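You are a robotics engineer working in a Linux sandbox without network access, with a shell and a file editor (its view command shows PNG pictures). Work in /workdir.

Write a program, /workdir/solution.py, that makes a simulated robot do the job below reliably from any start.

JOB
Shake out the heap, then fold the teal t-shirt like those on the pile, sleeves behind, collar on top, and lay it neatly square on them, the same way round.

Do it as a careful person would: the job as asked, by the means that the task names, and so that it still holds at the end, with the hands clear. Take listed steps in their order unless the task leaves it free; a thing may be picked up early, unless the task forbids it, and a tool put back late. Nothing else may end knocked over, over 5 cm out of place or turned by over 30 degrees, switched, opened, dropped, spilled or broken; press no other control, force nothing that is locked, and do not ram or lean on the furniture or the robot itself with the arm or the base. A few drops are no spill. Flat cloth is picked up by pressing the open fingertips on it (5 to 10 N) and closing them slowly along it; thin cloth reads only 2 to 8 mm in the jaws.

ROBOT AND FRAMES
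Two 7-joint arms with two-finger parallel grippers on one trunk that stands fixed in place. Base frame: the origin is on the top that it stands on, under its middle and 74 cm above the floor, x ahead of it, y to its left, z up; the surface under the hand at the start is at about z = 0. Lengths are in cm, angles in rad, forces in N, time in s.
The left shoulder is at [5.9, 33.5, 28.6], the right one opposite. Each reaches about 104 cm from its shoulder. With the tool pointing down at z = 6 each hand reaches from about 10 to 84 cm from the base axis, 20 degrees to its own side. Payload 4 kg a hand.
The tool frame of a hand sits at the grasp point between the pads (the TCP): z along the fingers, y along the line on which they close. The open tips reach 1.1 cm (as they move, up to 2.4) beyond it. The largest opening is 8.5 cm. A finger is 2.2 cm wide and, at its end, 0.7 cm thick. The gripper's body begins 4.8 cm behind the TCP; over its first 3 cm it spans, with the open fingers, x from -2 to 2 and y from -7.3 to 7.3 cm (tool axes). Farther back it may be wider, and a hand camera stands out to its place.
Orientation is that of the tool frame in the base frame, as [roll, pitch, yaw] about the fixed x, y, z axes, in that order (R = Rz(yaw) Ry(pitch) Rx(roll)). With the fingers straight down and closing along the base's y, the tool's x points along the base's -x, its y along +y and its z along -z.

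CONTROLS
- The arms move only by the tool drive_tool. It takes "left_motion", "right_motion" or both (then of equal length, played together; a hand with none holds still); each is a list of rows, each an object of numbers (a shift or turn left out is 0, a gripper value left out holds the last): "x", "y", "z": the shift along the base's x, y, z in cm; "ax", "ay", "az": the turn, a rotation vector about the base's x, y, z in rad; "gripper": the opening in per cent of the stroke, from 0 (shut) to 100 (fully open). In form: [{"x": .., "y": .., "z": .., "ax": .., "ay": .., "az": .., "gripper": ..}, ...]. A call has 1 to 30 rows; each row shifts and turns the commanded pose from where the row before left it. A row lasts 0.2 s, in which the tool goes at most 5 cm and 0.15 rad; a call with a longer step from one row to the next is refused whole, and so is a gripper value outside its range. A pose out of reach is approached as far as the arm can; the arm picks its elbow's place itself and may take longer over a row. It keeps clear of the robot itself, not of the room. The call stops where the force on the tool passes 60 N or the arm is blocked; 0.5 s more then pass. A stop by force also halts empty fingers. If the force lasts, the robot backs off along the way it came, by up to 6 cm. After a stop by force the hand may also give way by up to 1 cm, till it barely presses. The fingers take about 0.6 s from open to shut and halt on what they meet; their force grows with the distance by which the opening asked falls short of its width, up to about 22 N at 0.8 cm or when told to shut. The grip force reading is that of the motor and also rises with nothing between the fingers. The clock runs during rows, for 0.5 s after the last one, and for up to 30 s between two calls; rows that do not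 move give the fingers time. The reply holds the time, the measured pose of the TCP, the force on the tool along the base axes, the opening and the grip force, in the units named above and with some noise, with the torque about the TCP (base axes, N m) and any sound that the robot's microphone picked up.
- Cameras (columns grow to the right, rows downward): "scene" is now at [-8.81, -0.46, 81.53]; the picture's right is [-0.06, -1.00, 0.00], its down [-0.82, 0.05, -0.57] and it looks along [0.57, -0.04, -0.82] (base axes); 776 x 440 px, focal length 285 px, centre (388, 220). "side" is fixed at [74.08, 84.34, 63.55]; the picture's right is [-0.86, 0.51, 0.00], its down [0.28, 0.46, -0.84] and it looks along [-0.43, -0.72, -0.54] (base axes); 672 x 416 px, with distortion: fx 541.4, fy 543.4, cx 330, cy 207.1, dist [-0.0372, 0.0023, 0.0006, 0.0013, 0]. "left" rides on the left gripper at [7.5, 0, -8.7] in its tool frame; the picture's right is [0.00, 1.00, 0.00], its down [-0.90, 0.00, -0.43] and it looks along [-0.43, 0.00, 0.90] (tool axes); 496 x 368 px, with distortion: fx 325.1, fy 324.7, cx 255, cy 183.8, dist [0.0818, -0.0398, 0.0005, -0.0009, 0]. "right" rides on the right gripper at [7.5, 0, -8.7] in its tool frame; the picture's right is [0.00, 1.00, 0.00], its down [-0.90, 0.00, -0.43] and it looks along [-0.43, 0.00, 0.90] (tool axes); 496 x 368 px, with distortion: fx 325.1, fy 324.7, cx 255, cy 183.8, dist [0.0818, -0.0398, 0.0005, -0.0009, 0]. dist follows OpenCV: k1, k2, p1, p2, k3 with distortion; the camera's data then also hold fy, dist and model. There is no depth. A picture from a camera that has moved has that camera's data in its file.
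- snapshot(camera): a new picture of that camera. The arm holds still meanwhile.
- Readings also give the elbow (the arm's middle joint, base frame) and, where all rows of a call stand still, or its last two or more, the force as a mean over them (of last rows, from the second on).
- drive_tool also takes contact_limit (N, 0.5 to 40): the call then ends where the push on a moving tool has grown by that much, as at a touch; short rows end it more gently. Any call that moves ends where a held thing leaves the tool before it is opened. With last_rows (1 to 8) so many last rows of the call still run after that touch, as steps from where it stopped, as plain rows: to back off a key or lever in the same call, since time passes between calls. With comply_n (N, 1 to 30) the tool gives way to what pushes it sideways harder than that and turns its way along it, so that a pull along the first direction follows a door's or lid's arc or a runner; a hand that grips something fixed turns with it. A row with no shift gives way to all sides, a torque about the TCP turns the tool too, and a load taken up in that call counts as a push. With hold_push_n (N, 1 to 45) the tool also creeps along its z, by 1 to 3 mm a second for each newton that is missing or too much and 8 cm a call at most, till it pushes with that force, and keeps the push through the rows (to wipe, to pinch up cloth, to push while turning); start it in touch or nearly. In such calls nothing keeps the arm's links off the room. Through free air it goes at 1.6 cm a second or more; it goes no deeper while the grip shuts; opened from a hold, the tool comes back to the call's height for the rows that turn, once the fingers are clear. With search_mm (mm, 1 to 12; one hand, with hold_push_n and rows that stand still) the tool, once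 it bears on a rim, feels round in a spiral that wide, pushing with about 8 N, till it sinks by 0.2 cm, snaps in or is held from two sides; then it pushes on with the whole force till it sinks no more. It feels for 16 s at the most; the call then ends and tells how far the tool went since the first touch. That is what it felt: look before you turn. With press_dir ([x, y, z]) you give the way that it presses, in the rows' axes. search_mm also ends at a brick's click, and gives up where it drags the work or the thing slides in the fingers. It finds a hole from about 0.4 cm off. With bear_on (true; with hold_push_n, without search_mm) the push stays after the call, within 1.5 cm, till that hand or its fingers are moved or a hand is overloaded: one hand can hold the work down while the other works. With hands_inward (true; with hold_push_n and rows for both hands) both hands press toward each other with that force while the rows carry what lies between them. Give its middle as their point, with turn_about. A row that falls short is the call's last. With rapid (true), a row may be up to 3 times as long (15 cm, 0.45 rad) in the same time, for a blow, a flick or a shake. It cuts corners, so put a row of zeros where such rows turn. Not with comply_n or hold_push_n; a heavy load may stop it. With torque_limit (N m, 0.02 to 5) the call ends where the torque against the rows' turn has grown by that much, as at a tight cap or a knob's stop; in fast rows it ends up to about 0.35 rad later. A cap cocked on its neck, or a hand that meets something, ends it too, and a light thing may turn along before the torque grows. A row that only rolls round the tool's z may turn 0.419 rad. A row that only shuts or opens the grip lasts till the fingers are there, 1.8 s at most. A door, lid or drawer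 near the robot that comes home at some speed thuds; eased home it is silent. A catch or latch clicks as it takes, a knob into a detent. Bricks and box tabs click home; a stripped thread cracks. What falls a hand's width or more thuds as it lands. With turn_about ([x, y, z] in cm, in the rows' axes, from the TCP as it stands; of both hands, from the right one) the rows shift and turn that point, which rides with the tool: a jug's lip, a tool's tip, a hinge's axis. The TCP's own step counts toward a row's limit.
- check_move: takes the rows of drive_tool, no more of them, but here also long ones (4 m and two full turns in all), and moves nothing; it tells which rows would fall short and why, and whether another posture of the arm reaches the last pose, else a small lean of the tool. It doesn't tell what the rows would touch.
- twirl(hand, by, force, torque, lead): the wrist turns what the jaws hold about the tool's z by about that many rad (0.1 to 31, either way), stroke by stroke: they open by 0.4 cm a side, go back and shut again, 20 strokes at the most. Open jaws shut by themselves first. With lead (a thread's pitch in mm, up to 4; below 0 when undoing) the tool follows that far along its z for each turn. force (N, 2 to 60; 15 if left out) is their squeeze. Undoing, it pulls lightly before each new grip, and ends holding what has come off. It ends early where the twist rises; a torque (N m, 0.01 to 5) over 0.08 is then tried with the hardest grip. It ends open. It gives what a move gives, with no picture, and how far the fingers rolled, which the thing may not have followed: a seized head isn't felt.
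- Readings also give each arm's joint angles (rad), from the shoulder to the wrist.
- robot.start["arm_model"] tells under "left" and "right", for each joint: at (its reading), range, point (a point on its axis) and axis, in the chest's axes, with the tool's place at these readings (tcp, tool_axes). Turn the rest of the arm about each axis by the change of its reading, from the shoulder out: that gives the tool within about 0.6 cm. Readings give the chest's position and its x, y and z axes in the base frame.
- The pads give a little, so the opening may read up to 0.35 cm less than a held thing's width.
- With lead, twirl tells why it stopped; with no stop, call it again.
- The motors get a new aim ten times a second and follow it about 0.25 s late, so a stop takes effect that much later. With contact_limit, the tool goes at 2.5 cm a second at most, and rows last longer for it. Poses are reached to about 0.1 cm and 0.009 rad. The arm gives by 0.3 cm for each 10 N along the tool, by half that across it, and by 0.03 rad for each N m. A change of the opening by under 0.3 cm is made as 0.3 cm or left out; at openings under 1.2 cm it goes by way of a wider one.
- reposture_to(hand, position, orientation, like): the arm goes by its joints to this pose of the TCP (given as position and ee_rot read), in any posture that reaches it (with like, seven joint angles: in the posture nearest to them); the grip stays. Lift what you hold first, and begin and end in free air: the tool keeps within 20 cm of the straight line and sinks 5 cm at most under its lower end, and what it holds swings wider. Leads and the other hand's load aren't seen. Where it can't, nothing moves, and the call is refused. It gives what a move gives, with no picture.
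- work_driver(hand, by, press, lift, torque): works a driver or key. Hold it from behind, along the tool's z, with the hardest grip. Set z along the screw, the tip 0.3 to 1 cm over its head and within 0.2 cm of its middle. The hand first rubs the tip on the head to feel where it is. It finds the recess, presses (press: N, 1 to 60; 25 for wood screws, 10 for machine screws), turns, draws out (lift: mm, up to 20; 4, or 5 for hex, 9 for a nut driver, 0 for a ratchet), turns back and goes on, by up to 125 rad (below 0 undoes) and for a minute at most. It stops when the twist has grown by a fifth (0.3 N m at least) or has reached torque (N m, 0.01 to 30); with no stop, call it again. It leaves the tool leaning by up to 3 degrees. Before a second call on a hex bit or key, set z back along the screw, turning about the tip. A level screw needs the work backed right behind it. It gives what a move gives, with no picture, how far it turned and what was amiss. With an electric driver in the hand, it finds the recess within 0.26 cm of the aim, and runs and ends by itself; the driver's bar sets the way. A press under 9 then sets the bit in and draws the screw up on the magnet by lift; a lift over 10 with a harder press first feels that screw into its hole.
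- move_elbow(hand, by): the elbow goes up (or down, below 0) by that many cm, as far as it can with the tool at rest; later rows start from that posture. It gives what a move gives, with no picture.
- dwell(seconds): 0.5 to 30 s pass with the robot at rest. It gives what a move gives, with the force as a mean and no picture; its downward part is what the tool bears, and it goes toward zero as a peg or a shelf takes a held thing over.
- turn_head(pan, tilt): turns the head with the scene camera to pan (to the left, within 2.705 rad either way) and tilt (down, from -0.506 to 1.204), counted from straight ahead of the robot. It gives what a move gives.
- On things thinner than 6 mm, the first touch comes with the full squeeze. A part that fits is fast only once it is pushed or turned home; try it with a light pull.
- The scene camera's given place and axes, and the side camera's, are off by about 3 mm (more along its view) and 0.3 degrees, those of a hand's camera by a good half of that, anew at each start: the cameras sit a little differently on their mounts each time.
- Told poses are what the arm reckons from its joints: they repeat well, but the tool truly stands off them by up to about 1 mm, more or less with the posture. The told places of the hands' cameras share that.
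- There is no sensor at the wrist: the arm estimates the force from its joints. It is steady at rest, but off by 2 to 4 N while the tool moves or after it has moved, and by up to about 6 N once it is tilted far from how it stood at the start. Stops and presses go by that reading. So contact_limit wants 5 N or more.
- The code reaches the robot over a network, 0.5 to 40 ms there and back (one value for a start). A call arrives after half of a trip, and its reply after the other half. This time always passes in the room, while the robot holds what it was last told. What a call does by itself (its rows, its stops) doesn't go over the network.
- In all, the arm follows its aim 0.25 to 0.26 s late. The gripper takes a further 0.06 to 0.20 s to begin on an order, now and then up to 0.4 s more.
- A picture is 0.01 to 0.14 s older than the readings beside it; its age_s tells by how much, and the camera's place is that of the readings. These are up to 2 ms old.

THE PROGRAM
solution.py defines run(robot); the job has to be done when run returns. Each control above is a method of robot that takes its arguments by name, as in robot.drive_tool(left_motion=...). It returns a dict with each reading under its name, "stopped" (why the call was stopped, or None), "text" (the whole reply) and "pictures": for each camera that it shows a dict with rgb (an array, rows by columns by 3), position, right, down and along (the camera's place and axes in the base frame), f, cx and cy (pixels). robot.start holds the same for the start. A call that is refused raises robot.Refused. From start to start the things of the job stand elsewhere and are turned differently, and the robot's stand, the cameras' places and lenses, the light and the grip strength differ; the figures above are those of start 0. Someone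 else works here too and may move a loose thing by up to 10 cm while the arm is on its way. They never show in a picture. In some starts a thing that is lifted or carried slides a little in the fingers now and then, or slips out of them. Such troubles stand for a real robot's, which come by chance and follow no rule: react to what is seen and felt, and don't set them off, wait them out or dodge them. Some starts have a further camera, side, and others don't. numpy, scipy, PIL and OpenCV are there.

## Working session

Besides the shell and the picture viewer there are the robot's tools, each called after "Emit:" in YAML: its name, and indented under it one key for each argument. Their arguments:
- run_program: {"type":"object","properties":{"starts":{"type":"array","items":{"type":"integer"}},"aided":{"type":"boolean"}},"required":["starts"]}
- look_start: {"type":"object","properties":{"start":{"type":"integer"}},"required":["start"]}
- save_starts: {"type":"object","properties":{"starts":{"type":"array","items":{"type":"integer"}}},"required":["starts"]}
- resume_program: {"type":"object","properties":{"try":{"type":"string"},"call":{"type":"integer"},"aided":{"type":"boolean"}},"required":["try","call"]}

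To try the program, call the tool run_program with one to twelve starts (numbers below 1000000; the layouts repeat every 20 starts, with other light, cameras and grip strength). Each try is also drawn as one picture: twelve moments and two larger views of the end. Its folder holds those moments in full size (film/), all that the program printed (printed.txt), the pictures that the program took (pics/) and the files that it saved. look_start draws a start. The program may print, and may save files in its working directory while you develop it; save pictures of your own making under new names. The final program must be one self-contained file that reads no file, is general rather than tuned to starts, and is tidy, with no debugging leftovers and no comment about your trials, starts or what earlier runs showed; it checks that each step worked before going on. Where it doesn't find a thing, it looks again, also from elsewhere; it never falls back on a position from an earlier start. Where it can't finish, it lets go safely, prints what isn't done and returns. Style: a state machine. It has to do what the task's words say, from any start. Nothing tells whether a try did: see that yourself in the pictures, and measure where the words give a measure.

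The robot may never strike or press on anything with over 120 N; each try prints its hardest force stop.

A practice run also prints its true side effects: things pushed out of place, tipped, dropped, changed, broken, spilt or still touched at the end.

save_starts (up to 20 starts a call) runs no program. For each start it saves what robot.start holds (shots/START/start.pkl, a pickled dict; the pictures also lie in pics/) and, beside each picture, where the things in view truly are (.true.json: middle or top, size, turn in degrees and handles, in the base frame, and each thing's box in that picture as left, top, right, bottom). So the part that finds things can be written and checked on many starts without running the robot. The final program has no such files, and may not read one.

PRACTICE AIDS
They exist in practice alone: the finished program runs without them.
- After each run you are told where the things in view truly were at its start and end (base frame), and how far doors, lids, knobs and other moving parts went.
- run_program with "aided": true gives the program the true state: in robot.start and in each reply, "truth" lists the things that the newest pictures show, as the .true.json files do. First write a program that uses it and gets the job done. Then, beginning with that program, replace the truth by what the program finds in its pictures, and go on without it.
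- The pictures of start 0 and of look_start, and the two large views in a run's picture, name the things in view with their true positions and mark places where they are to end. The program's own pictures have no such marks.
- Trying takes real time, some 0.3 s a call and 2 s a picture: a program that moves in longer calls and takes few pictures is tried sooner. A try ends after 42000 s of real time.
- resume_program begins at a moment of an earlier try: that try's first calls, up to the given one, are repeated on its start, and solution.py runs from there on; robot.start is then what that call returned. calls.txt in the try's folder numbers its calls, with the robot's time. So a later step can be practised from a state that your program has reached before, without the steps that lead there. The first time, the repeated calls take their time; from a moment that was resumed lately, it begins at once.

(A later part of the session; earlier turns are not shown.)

View /workdir/v/b.png

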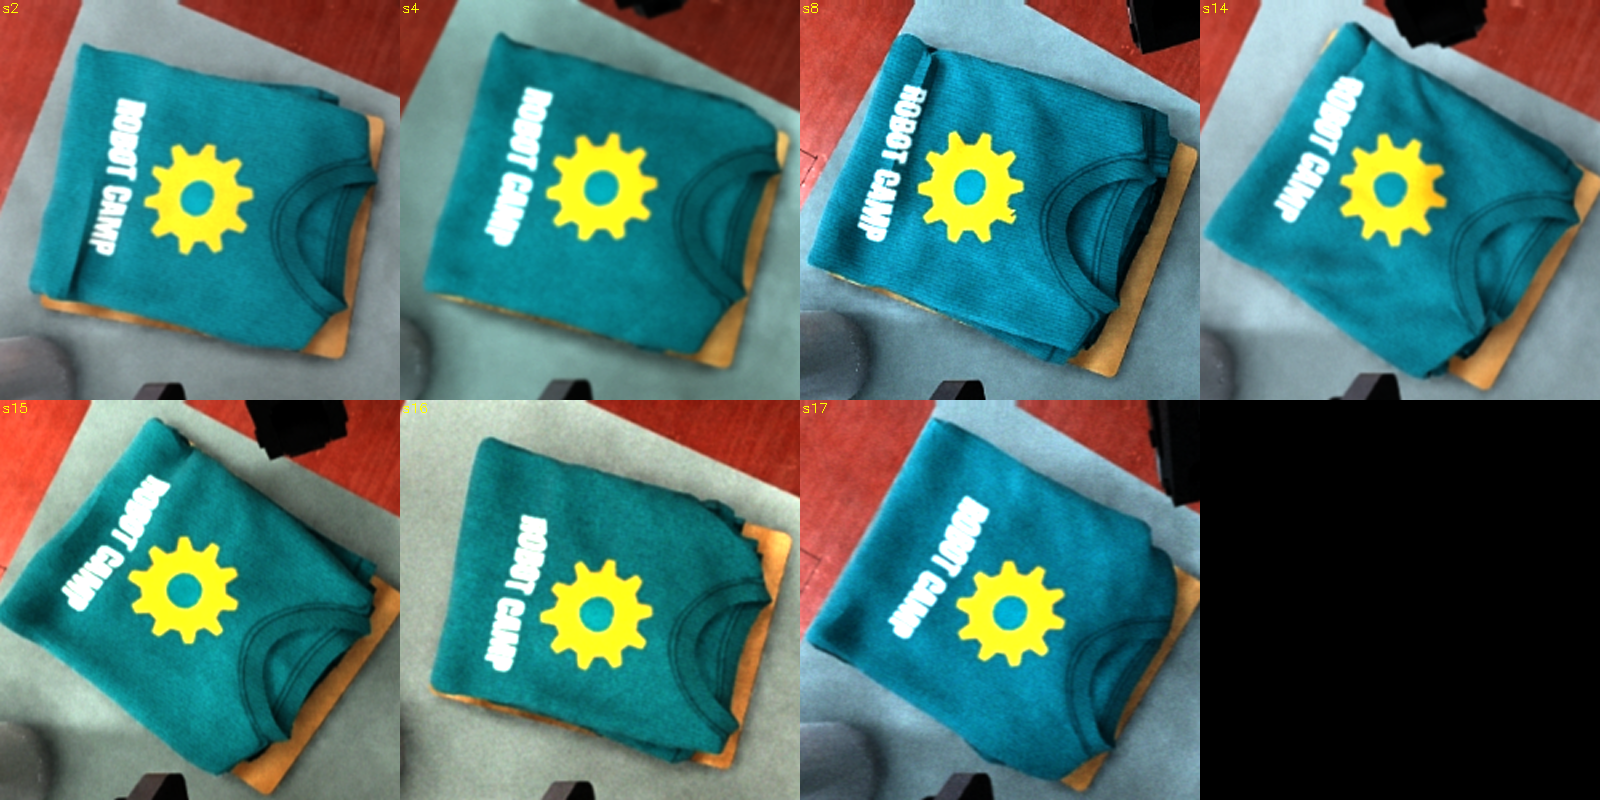

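```bash
cd /workdir; ls; wc -l src/*; cat mk.sh; cat src/f_job.py
```

```text
__pycache__
cs.py
dev.py
dry.py
exp.py
exp2.py
fl.py
fs.py
gw.py
hg.py
hs.py
kin.py
lg.py
lib.py
m1.err
m2.err
mk.sh
mock.py
mock0.py
pics
pk.py
q3.py
rl.py
runs
setvar.py
sh.py
shots
solution.py
src
src_008
src_010
src_013
src_015
start0
sv.py
t1.py
t10.py
t11.py
t12.py
t13.py
t14.py
t15.py
t16.py
t2.py
t3.py
t4.py
t5.py
t6.py
t7.py
t8.py
t9.py
v
vis.py
vs.py
vw.py
  196 src/a_geo.py
  176 src/b_see.py
  237 src/c_shirt.py
  271 src/d_arms.py
  260 src/e_plan.py
  490 src/f_job.py
 1630 total
#!/bin/sh
# ./mk.sh [dev file]  -> solution.py
cat src/*.py $1 > solution.py


# ---------------------------------------------------------------- the job

HEAD = dict(pan=0.0, tilt=1.0)
MOST_STEPS, MOST_SECONDS = 80, 600.0
FULL_STRETCH = 47.0          # a shirt drawn out this far lies between two opposite corners
HEAP_AREA = 450.0            # a shirt this small is heaped so high that only its near rim is seen in its true place
DOWN, UNKNOWN, UP = 1, 0, -1         # how the shirt's front lies
SHOW = np.array([44.0, 0.0])         # where the head camera sees the hanging shirt
ROUNDING = np.array([1.4, 0.9])      # by so much the creases lie farther apart than the edges that are seen


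class GiveUp(Exception):
    """The job cannot be finished."""


class Pile:
    """The folded shirts on their board, as measured from above."""

    def __init__(self, middle, collar, size, top, emblem):
        self.middle, self.collar, self.size, self.top, self.emblem = middle, collar, size, top, emblem
        self.frame = Frame(middle + (size[0] / 2 - MIDDLE[1]) * direction(collar), collar + np.pi)

    def footprint(self, margin):
        corners = np.array([[1, 1], [1, -1], [-1, -1], [-1, 1]]) * (self.size / 2 + margin)
        return self.middle + turned(corners, self.collar)

    def body(self):
        return np.r_[at_height(self.footprint(1.0), 0.0), at_height(self.footprint(0.8), self.top)]

    def misfit(self, other):
        """How far the edges or the emblem of another pile are off this one's."""
        sticking_out = np.abs(turned(other.footprint(0.0) - self.middle, -self.collar)) - self.size / 2
        return max(sticking_out.max(), np.abs(turned(other.emblem - self.emblem, -self.collar)).max())


def emblem_near(view, place, radius):
    """The middle of the whole yellow emblem nearest to a place, or None."""
    found = []
    for part in blobs(morph(view.yellow, cv2.MORPH_CLOSE, 0.25), 18):
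        ring = morph(part, cv2.MORPH_DILATE, 1.5) & ~morph(part, cv2.MORPH_DILATE, 0.75)
        middle = PLACES[part].mean(0)
        if view.teal[ring].mean() > 0.6 and view.seen[ring].all() and length(middle - place) < radius:
            found.append(middle)
    return min(found, key=lambda middle: length(middle - place), default=None)


def cloth_in(view, least_area=60):
    cloth = morph(view.teal, cv2.MORPH_OPEN, 0.25)
    cloth |= view.yellow & morph(cloth, cv2.MORPH_CLOSE, 2.5)
    return blobs(morph(cloth, cv2.MORPH_CLOSE, 0.5), least_area)


class Job:
    """A state machine: each state is a method that returns the next one."""

    def __init__(self, robot):
        self.robot, self.arms, self.matcher = robot, Arms(robot), Matcher()
        self.table = self.pile = self.planner = None
        self.shirt = self.view = self.frame = self.plan = None
        self.grips = []              # where the shirt was last let go
        self.misses = []             # where pinches have missed it since
        self.face = UNKNOWN
        self.history = []            # the states so far
        self.holds = []              # the holds by which the shirt has been laid flat
        self.resume = None           # the state that follows a setback

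    def run(self):
        state = self.survey
        while state is not None:
            if state != self.let_go:
                if len(self.history) >= MOST_STEPS or self.arms.reading["clock"] > MOST_SECONDS:
                    raise GiveUp("too many attempts")
                self.resume = self.inspect if self.planner else self.survey
            self.history.append(state.__name__)
            try:
                state = state()
            except (Setback, self.robot.Refused) as setback:
                print(f"{self.history[-1]}: {setback}")
                state = self.let_go
            if self.history[-4:] == ["let_go"] * 4:
                raise GiveUp("the arms cannot be freed")

    # ---- looking

    def survey(self):
        """Finds the table and the pile, and plans the use of the table."""
        tries = self.history.count("survey")
        if tries > 4:
            raise GiveUp("the pile is not to be found")
        self.robot.turn_head(**HEAD)
        self.arms.park()
        view = View([self.arms.picture("scene")] + (self.look_around() if tries > 1 else []), 0.0)
        self.table = find_table(view)
        if self.table is None:
            raise Setback("the table is not in view")
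        wood = is_wood(view.colour) & view.seen & self.table & morph(view.teal, cv2.MORPH_DILATE, 4.0)
        parts = [part for part in cloth_in(view) if (part & self.table).any()]
        if not parts:
            raise Setback("no shirt is in view")
        parts.sort(key=lambda part: -area(wood & ~part & morph(part, cv2.MORPH_DILATE, 4.0)))
        self.pile = self.measure_pile(0.95 * PLACES[parts[(tries > 2) % len(parts)]].mean(0))
        self.planner = Planner(self.table, self.pile)
        return self.inspect

    def look_around(self):
        """Pictures from both hands, and from the head turned to either side."""
        pictures = [self.arms.picture(hand) for hand in HANDS]
        for pan in (0.7, -0.7):
            self.robot.turn_head(pan=pan, tilt=HEAD["tilt"])
            pictures.append(self.arms.picture("scene"))
        self.robot.turn_head(**HEAD)
        return pictures

    def measure_pile(self, place):
        """Measures the pile from two places above it."""
        hand, picture = self.arms.overhead(place + 16.0 * direction(np.arange(8) * np.pi / 4), heights=[50])
        here, other = self.arms.pose[hand], HANDS[hand == "left"]
        beside = [shifted(here, 15.0 * direction(here[3] + turn)) for turn in (-1.6, 1.6)]
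        self.arms.move(leg({hand: max(beside, key=lambda p: ease({hand: p[None], other: PARKED[other][None]}))}, FAST))
        pictures, sights = [self.arms.picture(hand), picture], []
        for picture in pictures:
            emblem = emblem_near(View([picture], 0.0), place, 25.0)
            if emblem is None:
                raise Setback("the pile is not where it seemed to be")
            sights.append((emblem, (picture["position"][:2] - emblem) / picture["position"][2]))
        apart, closing = sights[0][0] - sights[1][0], sights[1][1] - sights[0][1]
        top = float(apart @ closing / (closing @ closing))
        emblem = sights[1][0] + top * sights[1][1]
        view = View(pictures[1:], top - 0.6)
        part = next((part for part in cloth_in(view, 300) if sample(part, emblem)), None)
        if part is None or not 1.0 < top < 15.0:
            raise Setback("the pile cannot be measured")
        middle, angle, size = rectangle(filled(hull(outline(part))))
        quarter = max(range(4), key=lambda k: direction(angle + k * np.pi / 2) @ (middle - emblem))
        return Pile(middle, angle + quarter * np.pi / 2, size[::-1] if quarter % 2 else size, top, emblem)

    def watch_pile(self):
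        """Parks the hands, and measures the pile anew where its emblem has moved."""
        self.arms.park()
        for camera in (HANDS[int(self.pile.middle[1] < 0)], "scene"):
            emblem = emblem_near(View([self.arms.picture(camera)], self.pile.top), self.pile.emblem, 12.0)
            if emblem is not None:
                break
        if emblem is not None and length(emblem - self.pile.emblem) > 1.5:
            pile = self.measure_pile(self.pile.middle + emblem - self.pile.emblem)
            if np.abs(pile.size - self.pile.size).max() < 2.0 and pile.top < self.pile.top + 1.2:
                self.pile, self.planner = pile, Planner(self.table, pile)
            self.arms.park()

    def see_shirt(self, pictures, height):
        self.view = View([without(picture, self.pile.body()) for picture in pictures], height)
        near = morph(self.table, cv2.MORPH_DILATE, 2.0)
        parts = [part for part in cloth_in(self.view) if area(part & near) > 0.5 * area(part)]
        self.shirt = parts[0] if parts else None
        return self.shirt is not None

    def look_down(self, part, level, heights, edge=None):
        """The shirt's shape, seen from straight above; it should lie on a part of the pattern."""
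        for _ in range(3):
            expected = self.frame.to_table(part)
            if not self.see_shirt([self.arms.overhead(dotted(expected))[1]], level):
                raise Setback("the shirt is not where it was left")
            shift = PLACES[self.shirt].mean(0) - PLACES[filled(expected)].mean(0)
            if length(shift) < 3.5:
                break
            self.frame = Frame(self.frame.middle + shift, self.frame.neck)
        shape = Shape(self.shirt, self.frame, heights, edge)
        self.frame = shape.frame
        return shape

    def inspect(self):
        """Looks at the shirt on the table and chooses how to open it further."""
        self.watch_pile()
        picture = self.arms.picture("scene")
        if not (self.see_shirt([picture], 0.6) or self.see_shirt([picture] + self.look_around(), 0.6)):
            raise GiveUp("the shirt is not on the table")
        if self.grips and area(self.shirt) > 0.45 * cv2.contourArea(PATTERN.astype(np.float32)):
            flat = self.matcher.fit(self.shirt, self.view.seen, True)[0]
            printed = area(self.view.yellow & morph(self.shirt, cv2.MORPH_ERODE, 2.0)) > 10
            if flat.overlap > 0.84:
                self.face = UP if printed else DOWN if self.face == UNKNOWN else self.face
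                shape = Shape(self.shirt, flat.frame, TORSO)
                if self.face == DOWN and self.lies_flat(shape):
                    self.frame = shape.frame
                    return self.fold_first_side
            fit = flat if flat.overlap > 0.86 else self.matcher.fit(self.shirt, self.view.seen, False)[0]
            ways = [(BY_SIDE, self.spread), (BY_HEM, self.smooth)]
            if self.face != UP and not printed and self.holds[-2:] != [BY_HEM] * 2:
                ways.reverse()
            for hold, state in ways:
                self.plan = self.plan_hang(fit, hold)
                if self.plan and (self.holds[-3:] != [hold] * 3 or len(self.grips) == 1):
                    return state
        if len(self.grips) == 1 and len(self.misses) < 3 and longest_way(self.shirt)[1] > FULL_STRETCH:
            return self.stretch
        return self.shake

    def corner(self, fit, point):
        """A corner of the hem or of a cuff as the outline shows it, or None; a cuff may have slid into its sleeve."""
        outward = on_side(unit([1.0, 0.1] if point[1] else [1.0, -1.0]), np.sign(point[0]))
        for back in (0.0, 4.0) if point[1] else (0.0,):
            corner = corner_near(outline(self.shirt), *fit.locate(point - back * outward, outward), 6.5)
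            if corner is not None:
                return corner
        return None

    def lies_flat(self, shape):
        """Whether the shirt's body lies smooth, at its full size and where the hands can fold it.

        Faults that the folds will hide are allowed where more hanging has not removed them."""
        leeway = np.clip(len(self.holds) - 2, 0, 3)
        hem, shoulders = shape.ends([-13, -7, 0, 7, 13])[0], shape.ends([-9, -7, 7, 9])[1]
        lengths, panel = shoulders - np.median(hem), filled(shape.frame.to_table(PANEL)) & self.shirt
        least_margin = min(min(self.planner.folding_margins(self.planner.best_flat)) - 1.0, -1.0)
        return (shape.widths().min() > 31.5 - 0.4 * leeway and np.ptp(hem) < 2.8 + 0.4 * leeway
                and lengths.mean() > 44.0 - leeway and lengths.min() > 42.5 - leeway
                and creased(self.view, panel) < 0.03 + 0.004 * leeway
                and min(self.planner.folding_margins(shape.frame)) > least_margin - 0.5 * leeway)

    def plan_hang(self, fit, hold):
        """The best paths by which to hang the shirt up and the hand at the hold's first corner, or None."""
        options = []
        for side in (1, -1) if fit.overlap > 0.82 else ():
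            grips, doubt, (_, line, out) = [], 0.0, hold.axes(side)
            for point, inset in zip(on_side(hold.corners, side), on_side(hold.insets, side)):
                corner = self.corner(fit, point)
                bare = fit.cover(point) < -2.5 or abs(fit.beyond_fold(point)) < 3.5
                if corner is not None and bare and self.missed_at(corner) < 3:
                    place, (along, inset, inward) = fit.locate(point, [line, inset, -out])
                    inset = inset + unit(inset) * self.missed_at(corner)
                    grips.append(poses(corner + inset, 0.0, heading_of(along), lean_towards(inward, TUNE["hem_tilt"])))
                    doubt += length(place - corner)
            if len(grips) < 2:
                continue
            for margin, paths, first in self.ways_to_hang(grips, hold.span - 5.0, hold.depth + 7.0):
                lays = [self.planner.flat_lay(hold, at(paths, -1), first, face)[0]
                        for face in ([side * self.face] if self.face else [1, -1])]
                options.append((min(margin, 1.0) + np.mean(lays) - 0.3 * doubt, paths, first))
        return max(options, key=lambda option: option[0])[1:] if options else None

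    def ways_to_hang(self, grips, span, height):
        """Paths from two pinches to the shirt hanging across in front of the robot, for either hand first."""
        grips = np.array(grips)
        line = grips[1, :2] - grips[0, :2]
        span = min(span, length(line) + 4.0)
        for first in HANDS:
            goal = np.pi / 2 * (-1 if first == "left" else 1)
            turn = wrap(goal - heading_of(line))
            hanging = poses(SHOW + np.outer([-0.5, 0.5], span * direction(goal)), height,
                            grips[:, 3] + wrap(heading_of(line) - grips[:, 3]) + turn)
            tracks = carried(grips, hanging, [0.0, 0.0, 0.5, 1.0])
            tracks[..., 2] = [0.0, 6.0, 0.6 * height, height]
            for margin, paths in each_way(tracks, first):
                margin = min(margin, 10 * (2.0 - abs(turn)))
                if margin > -2.0:
                    yield margin, self.arms.unwound(paths), first

    # ---- pinching

    def missed_at(self, place):
        return sum(length(place - miss) < 6.0 for miss in self.misses)

    def pinch(self, goals, opening, hover, retry=None):
        """Pinches the shirt if it still lies as it was seen; after a miss the state retry may try twice more."""
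        otherwise = self.resume
        if retry and self.history[-5::2] != [retry.__name__] * 3:
            self.resume = retry
        self.arms.approach(goals, opening, hover)
        now = View([without(self.arms.picture("scene"), self.pile.body())], 0.6)
        bare = morph(self.view.seen & ~self.view.teal & ~self.shirt, cv2.MORPH_ERODE, 2.5)
        if area(morph(now.teal & bare & self.table & (self.planner.off_pile > 8), cv2.MORPH_OPEN, 0.5)) > 25:
            raise Setback("the shirt has been moved")
        self.arms.pinch(goals, opening, hover)
        self.misses += [goal[:2] for hand, goal in goals.items() if not self.arms.holds(hand)]
        self.arms.check_hold(goals)
        self.misses, self.resume = [], otherwise

    # ---- opening the shirt

    def shake(self):
        """Takes the shirt by one end, shakes it and draws it out over the table."""
        way, _ = longest_way(self.shirt)
        ways = [way, -way, *direction(np.arange(12) * np.pi / 6)]
        middle, options = PLACES[self.shirt].mean(0), []
        for tip, outward in (tip_of(self.shirt, way) for way in ways):
            missed = self.missed_at(tip)
            worth = min(length(tip - grip) for grip in self.grips or [middle]) - 3.0 * missed ** 2
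            if area(self.shirt) < HEAP_AREA:
                worth -= 0.3 * length(tip)
            for (hand, other), flip in itertools.product((HANDS, HANDS[::-1]), (0.0, np.pi)):
                grip = poses(tip - (TUNE["tip_inset"] + 1.2 * missed) * outward, 0.0, heading_of(outward) + flip)
                grip[3] = azimuth(hand, grip) + wrap(grip[3] - azimuth(hand, grip))
                margin = min(ease({hand: grip[None], other: PARKED[other][None]}),
                             sample(self.planner.room, grip[:2]) + 2.0)
                options.append((worth + 5 * min(margin - 1.0, 0.0) + 0.05 * margin, hand, grip))
        _, hand, grip = max(options, key=lambda option: option[0])
        self.pinch({hand: grip}, 55, 1.4)
        self.draw_out(hand)
        return self.inspect

    def draw_out(self, hand):
        """Shakes the shirt that one hand holds and draws it out over the table."""
        path, here = self.planner.lane(hand), self.arms.pose[hand]
        self.face = UNKNOWN
        high = {hand: reaching(hand, poses(0.5 * (path[0, :2] + path[2, :2]), 66.0, path[1, 3]))}
        self.arms.move(leg({hand: in_reach(hand, shifted(here, z=max(18.0 - here[2], 0.0)))}, FAST),
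                       leg(high, FAST), *shaking(high, 2, 10.0), leg({hand: path[0]}, FAST))
        self.arms.check_hold([hand])
        self.arms.follow({hand: path}, [7.0] * 4, 70)
        self.grips = [path[-3, :2]]

    def hang(self, paths, slack, opening, hover, relax, strokes):
        """Pinches the shirt with both hands, lifts it, pulls it just taut and shakes it."""
        def apart(by):
            line = unit(self.arms.pose["left"][:2] - self.arms.pose["right"][:2])
            return {hand: shifted(self.arms.pose[hand], sign * by / 2 * line) for hand, sign in zip(HANDS, (1, -1))}

        self.pinch(at(paths, 0), opening, hover)
        self.face = UNKNOWN
        self.arms.move(leg(at(paths, 1)), leg(at(paths, 2), FAST), leg(at(paths, 3), FAST))
        self.arms.check_hold(HANDS)
        self.arms.move(leg(apart(slack), 0.5), contact_limit=6.0)
        self.arms.check_hold(HANDS)
        eased = apart(-relax)
        self.arms.move(leg(eased), *shaking(eased, strokes, 7.0), leg(rows=1))
        self.arms.check_hold(HANDS)

    def lay(self, paths):
        """Carries the hanging shirt to the start of the paths and lays it along them."""
        way = carried(*(np.array([pair[hand] for hand in HANDS]) for pair in (self.arms.pose, at(paths, 0))), [0.5, 1])
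        self.arms.move(*[leg(dict(zip(HANDS, way[:, i]))) for i in (0, 1)], leg(rows=1))
        self.arms.follow(paths, [BRISK, BRISK, BRISK, STEADY], 45)
        self.grips = [path[-3, :2] for path in paths.values()]

    def stretch(self):
        """Lifts the drawn-out shirt by both ends and lays it down, which leaves it folded just once."""
        way, _ = longest_way(self.shirt)
        grips = []
        for sign in (-1, 1):
            tip, outward = tip_of(self.shirt, sign * way)
            grips.append(poses(tip - (2.4 + self.missed_at(tip)) * outward, 0.0, heading_of(sign * outward)))
        chord = length(grips[1][:2] - grips[0][:2])
        options = [(min(margin, 1.0) + self.planner.sheet_lay(at(paths, -1))[0], paths)
                   for margin, paths, _ in self.ways_to_hang(grips, chord - 2.0, 44.0)]
        if not options:
            return self.shake
        self.hang(max(options, key=lambda option: option[0])[1], max(60.0 - chord, 6.0), 50, 1.1, 1.5, 1)
        self.lay(self.planner.sheet_lay(self.arms.pose)[1])
        return self.inspect

    def hang_and_lay(self, hold):
        """Hangs the shirt up open, looks for its print and lays it flat, face down if the arms can."""
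        paths, first = self.plan
        self.hang(paths, 10.0, 44, 0.7, *((TUNE["relax"], 0) if hold is BY_HEM else (TUNE["side_relax"], 1)))
        start, end = self.arms.pose[first], self.arms.pose[HANDS[first == "left"]]
        line = unit(end[:2] - start[:2])
        along, depth = np.meshgrid(np.arange(4, length(end[:2] - start[:2]), CELL), np.arange(8, 40, CELL))
        colour, seen = resample(self.arms.picture("scene"), at_height(start[:2] + along[..., None] * line, start[2] - depth))
        near_side = left_of(line) * np.sign(-left_of(line) @ start[:2])
        shows_print = area(is_yellow(colour) & seen & morph(is_teal(colour), cv2.MORPH_CLOSE, 3.0)) > 4.0
        side = hold.side_for(line, near_side if shows_print else -near_side)
        down, up = (self.planner.flat_lay(hold, self.arms.pose, first, s) for s in (side, -side))
        face = DOWN if down[0] > min(up[0] - 2.0, -3.5) else UP
        self.lay(down[1] if face == DOWN else up[1])
        self.face = face
        self.holds.append(hold)
        return self.inspect

    def spread(self):
        """Opens the shirt by the hem and the cuff of one side, which lets either face be laid down."""
        return self.hang_and_lay(BY_SIDE)

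    def smooth(self):
        """Hangs the shirt by its hem and lays it down smooth."""
        return self.hang_and_lay(BY_HEM)

    # ---- folding

    def fold(self, tracks, opening, hover, retry):
        """Runs a fold in the way that is easiest for the arms, and lets go."""
        ways = [both_hands(self.frame.tracks(tracks), first) for first in HANDS]
        paths = self.arms.unwound(max(ways, key=lambda way: way[0])[1])
        self.pinch(at(paths, 0), opening, hover, retry)
        self.arms.follow(paths, [BRISK] * 5 + [STEADY], 38)

    def fold_side(self, shape, side, crease, retry):
        """Folds a side over along a line that is so far from the middle."""
        corner = corner_near(self.frame.to_pattern(outline(self.shirt)), on_side(HEM, side), unit([side, -1.0]), 7.0)
        if corner is None:
            raise Setback("a corner of the hem is not flat")
        starts = np.array([corner + [-side * TUNE["side_inset"], 1.5], shape.sleeve(side)])
        starts[:, 0] -= side * 0.7 * np.array([self.missed_at(place) for place in self.frame.to_table(starts)])
        self.fold(side_fold_tracks(side, starts, crease), TUNE["side_opening"], 0.7, retry)

    def fold_first_side(self):
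        """Folds one side with its sleeve onto the back."""
        shape = self.look_down(PATTERN, 0.4, TORSO)
        self.fold_side(shape, 1, self.pile.size[1] / 2, self.fold_first_side)
        return self.fold_second_side

    def fold_second_side(self):
        """Folds the other side, so that the shirt gets the width of those on the pile."""
        half = (self.pile.size[1] + ROUNDING[1]) / 2
        shape = self.look_down(np.minimum(PATTERN, [half + 1.0, 99]), 0.5, BODY, half)
        folded, flat = shape.sides()
        if np.abs(folded - half).max() > 2.5 or abs(flat[:len(TORSO)].mean() + HEM[0]) > 3.0:
            raise Setback("the first side is not folded straight")
        self.fold_side(shape, -1, half, self.fold_second_side)
        return self.fold_half

    def fold_half(self):
        """Folds the hem up to the shoulders."""
        shape = self.look_down(np.clip(PATTERN, [-12, -9], [12, 99]), 0.6, BODY)
        widths = shape.widths()
        if np.abs(widths - self.pile.size[1]).max() > 4.0:
            raise Setback("the sides are not folded straight")
        spacing = widths[:3].mean() / 2 - 1.8
        crease = shape.ends([-7, -6, 6, 7])[1].mean() - self.pile.size[0] - ROUNDING[0]
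        hem = shape.ends([spacing, -spacing])[0] + 0.5 * bool(self.misses)
        self.fold(half_fold_tracks(hem, crease, spacing), TUNE["half_opening"], 0.9, self.fold_half)
        return self.stack

    def stack(self):
        """Takes the folded shirt by its fold and lays it on the pile, which turns its front up."""
        self.watch_pile()
        shape = self.look_down(np.array([[-13, 19.0], [13, 19], [13, 48], [-13, 48]]), 1.0, BODY[BODY > 25])
        low, high = np.percentile(shape.points, [0.5, 99.5], axis=0)
        size = (high - low)[::-1]
        if np.abs(size - self.pile.size - ROUNDING).max() > TUNE["size_limit"] or area(self.shirt) < 0.84 * size.prod():
            raise Setback("the shirt is not folded square")
        end = (size[0] + self.pile.size[0]) / 2 - gathered(TUNE["pack_opening"], TUNE["pack_inset"]) + TUNE["end"]
        fold = shape.ends([GRIP_SPACING, -GRIP_SPACING])[0]
        paths = self.arms.unwound(self.planner.stacking(self.frame, fold, end)[1])
        self.pinch(at(paths, 0), TUNE["pack_opening"], 1.3, self.stack)
        self.arms.move(*[leg(at(paths, i), STEADY) for i in range(1, 4)])
        self.arms.check_hold(HANDS)
        self.resume = self.check_stack
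        self.arms.move(*[leg(at(paths, i), STEADY) for i in range(4, 8)])
        self.arms.check_hold(HANDS)
        self.arms.follow(paths, [STEADY] * 4, 40)
        return self.check_stack

    def check_stack(self):
        """Ends the job if the shirt lies square on the pile."""
        self.resume = self.take_back
        now = self.measure_pile(self.pile.middle)
        if now.top < self.pile.top + 0.7:
            return self.inspect
        if self.pile.misfit(now) > TUNE["misfit"]:
            raise Setback("the shirt does not lie square on the pile")
        self.arms.park()
        return None

    def take_back(self):
        """Lifts the shirt straight off the pile and draws it out over the table."""
        hand = HANDS[int(self.pile.middle[1] < 0)]
        grip = poses(self.pile.middle, self.pile.top + 1.0)
        grip[3] = azimuth(hand, grip)
        self.arms.approach({hand: grip}, 60, 2.0)
        self.arms.pinch([hand], 60, 2.0)
        self.arms.check_hold([hand])
        self.arms.move(leg({hand: reaching(hand, shifted(grip, z=45.0))}))
        self.draw_out(hand)
        return self.inspect

    # ---- after a setback

    def let_go(self):
        """Puts down whatever is still held and clears the hands."""
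        self.arms.settle(HANDS)
        lifted = [hand for hand in HANDS if self.arms.holds(hand) and self.arms.pose[hand][2] > 8.0]
        try:
            if lifted and self.history[-2] != "let_go":
                other = HANDS[lifted[0] == "left"]
                self.arms.release([other])
                self.arms.travel({other: PARKED[other]})
                self.draw_out(lifted[0])
        finally:
            self.arms.release(HANDS)
        return self.resume


def run(robot):
    job = Job(robot)
    try:
        job.run()
    except GiveUp as reason:
        print(f"The shirt is not folded and on the pile: {reason}.")
```

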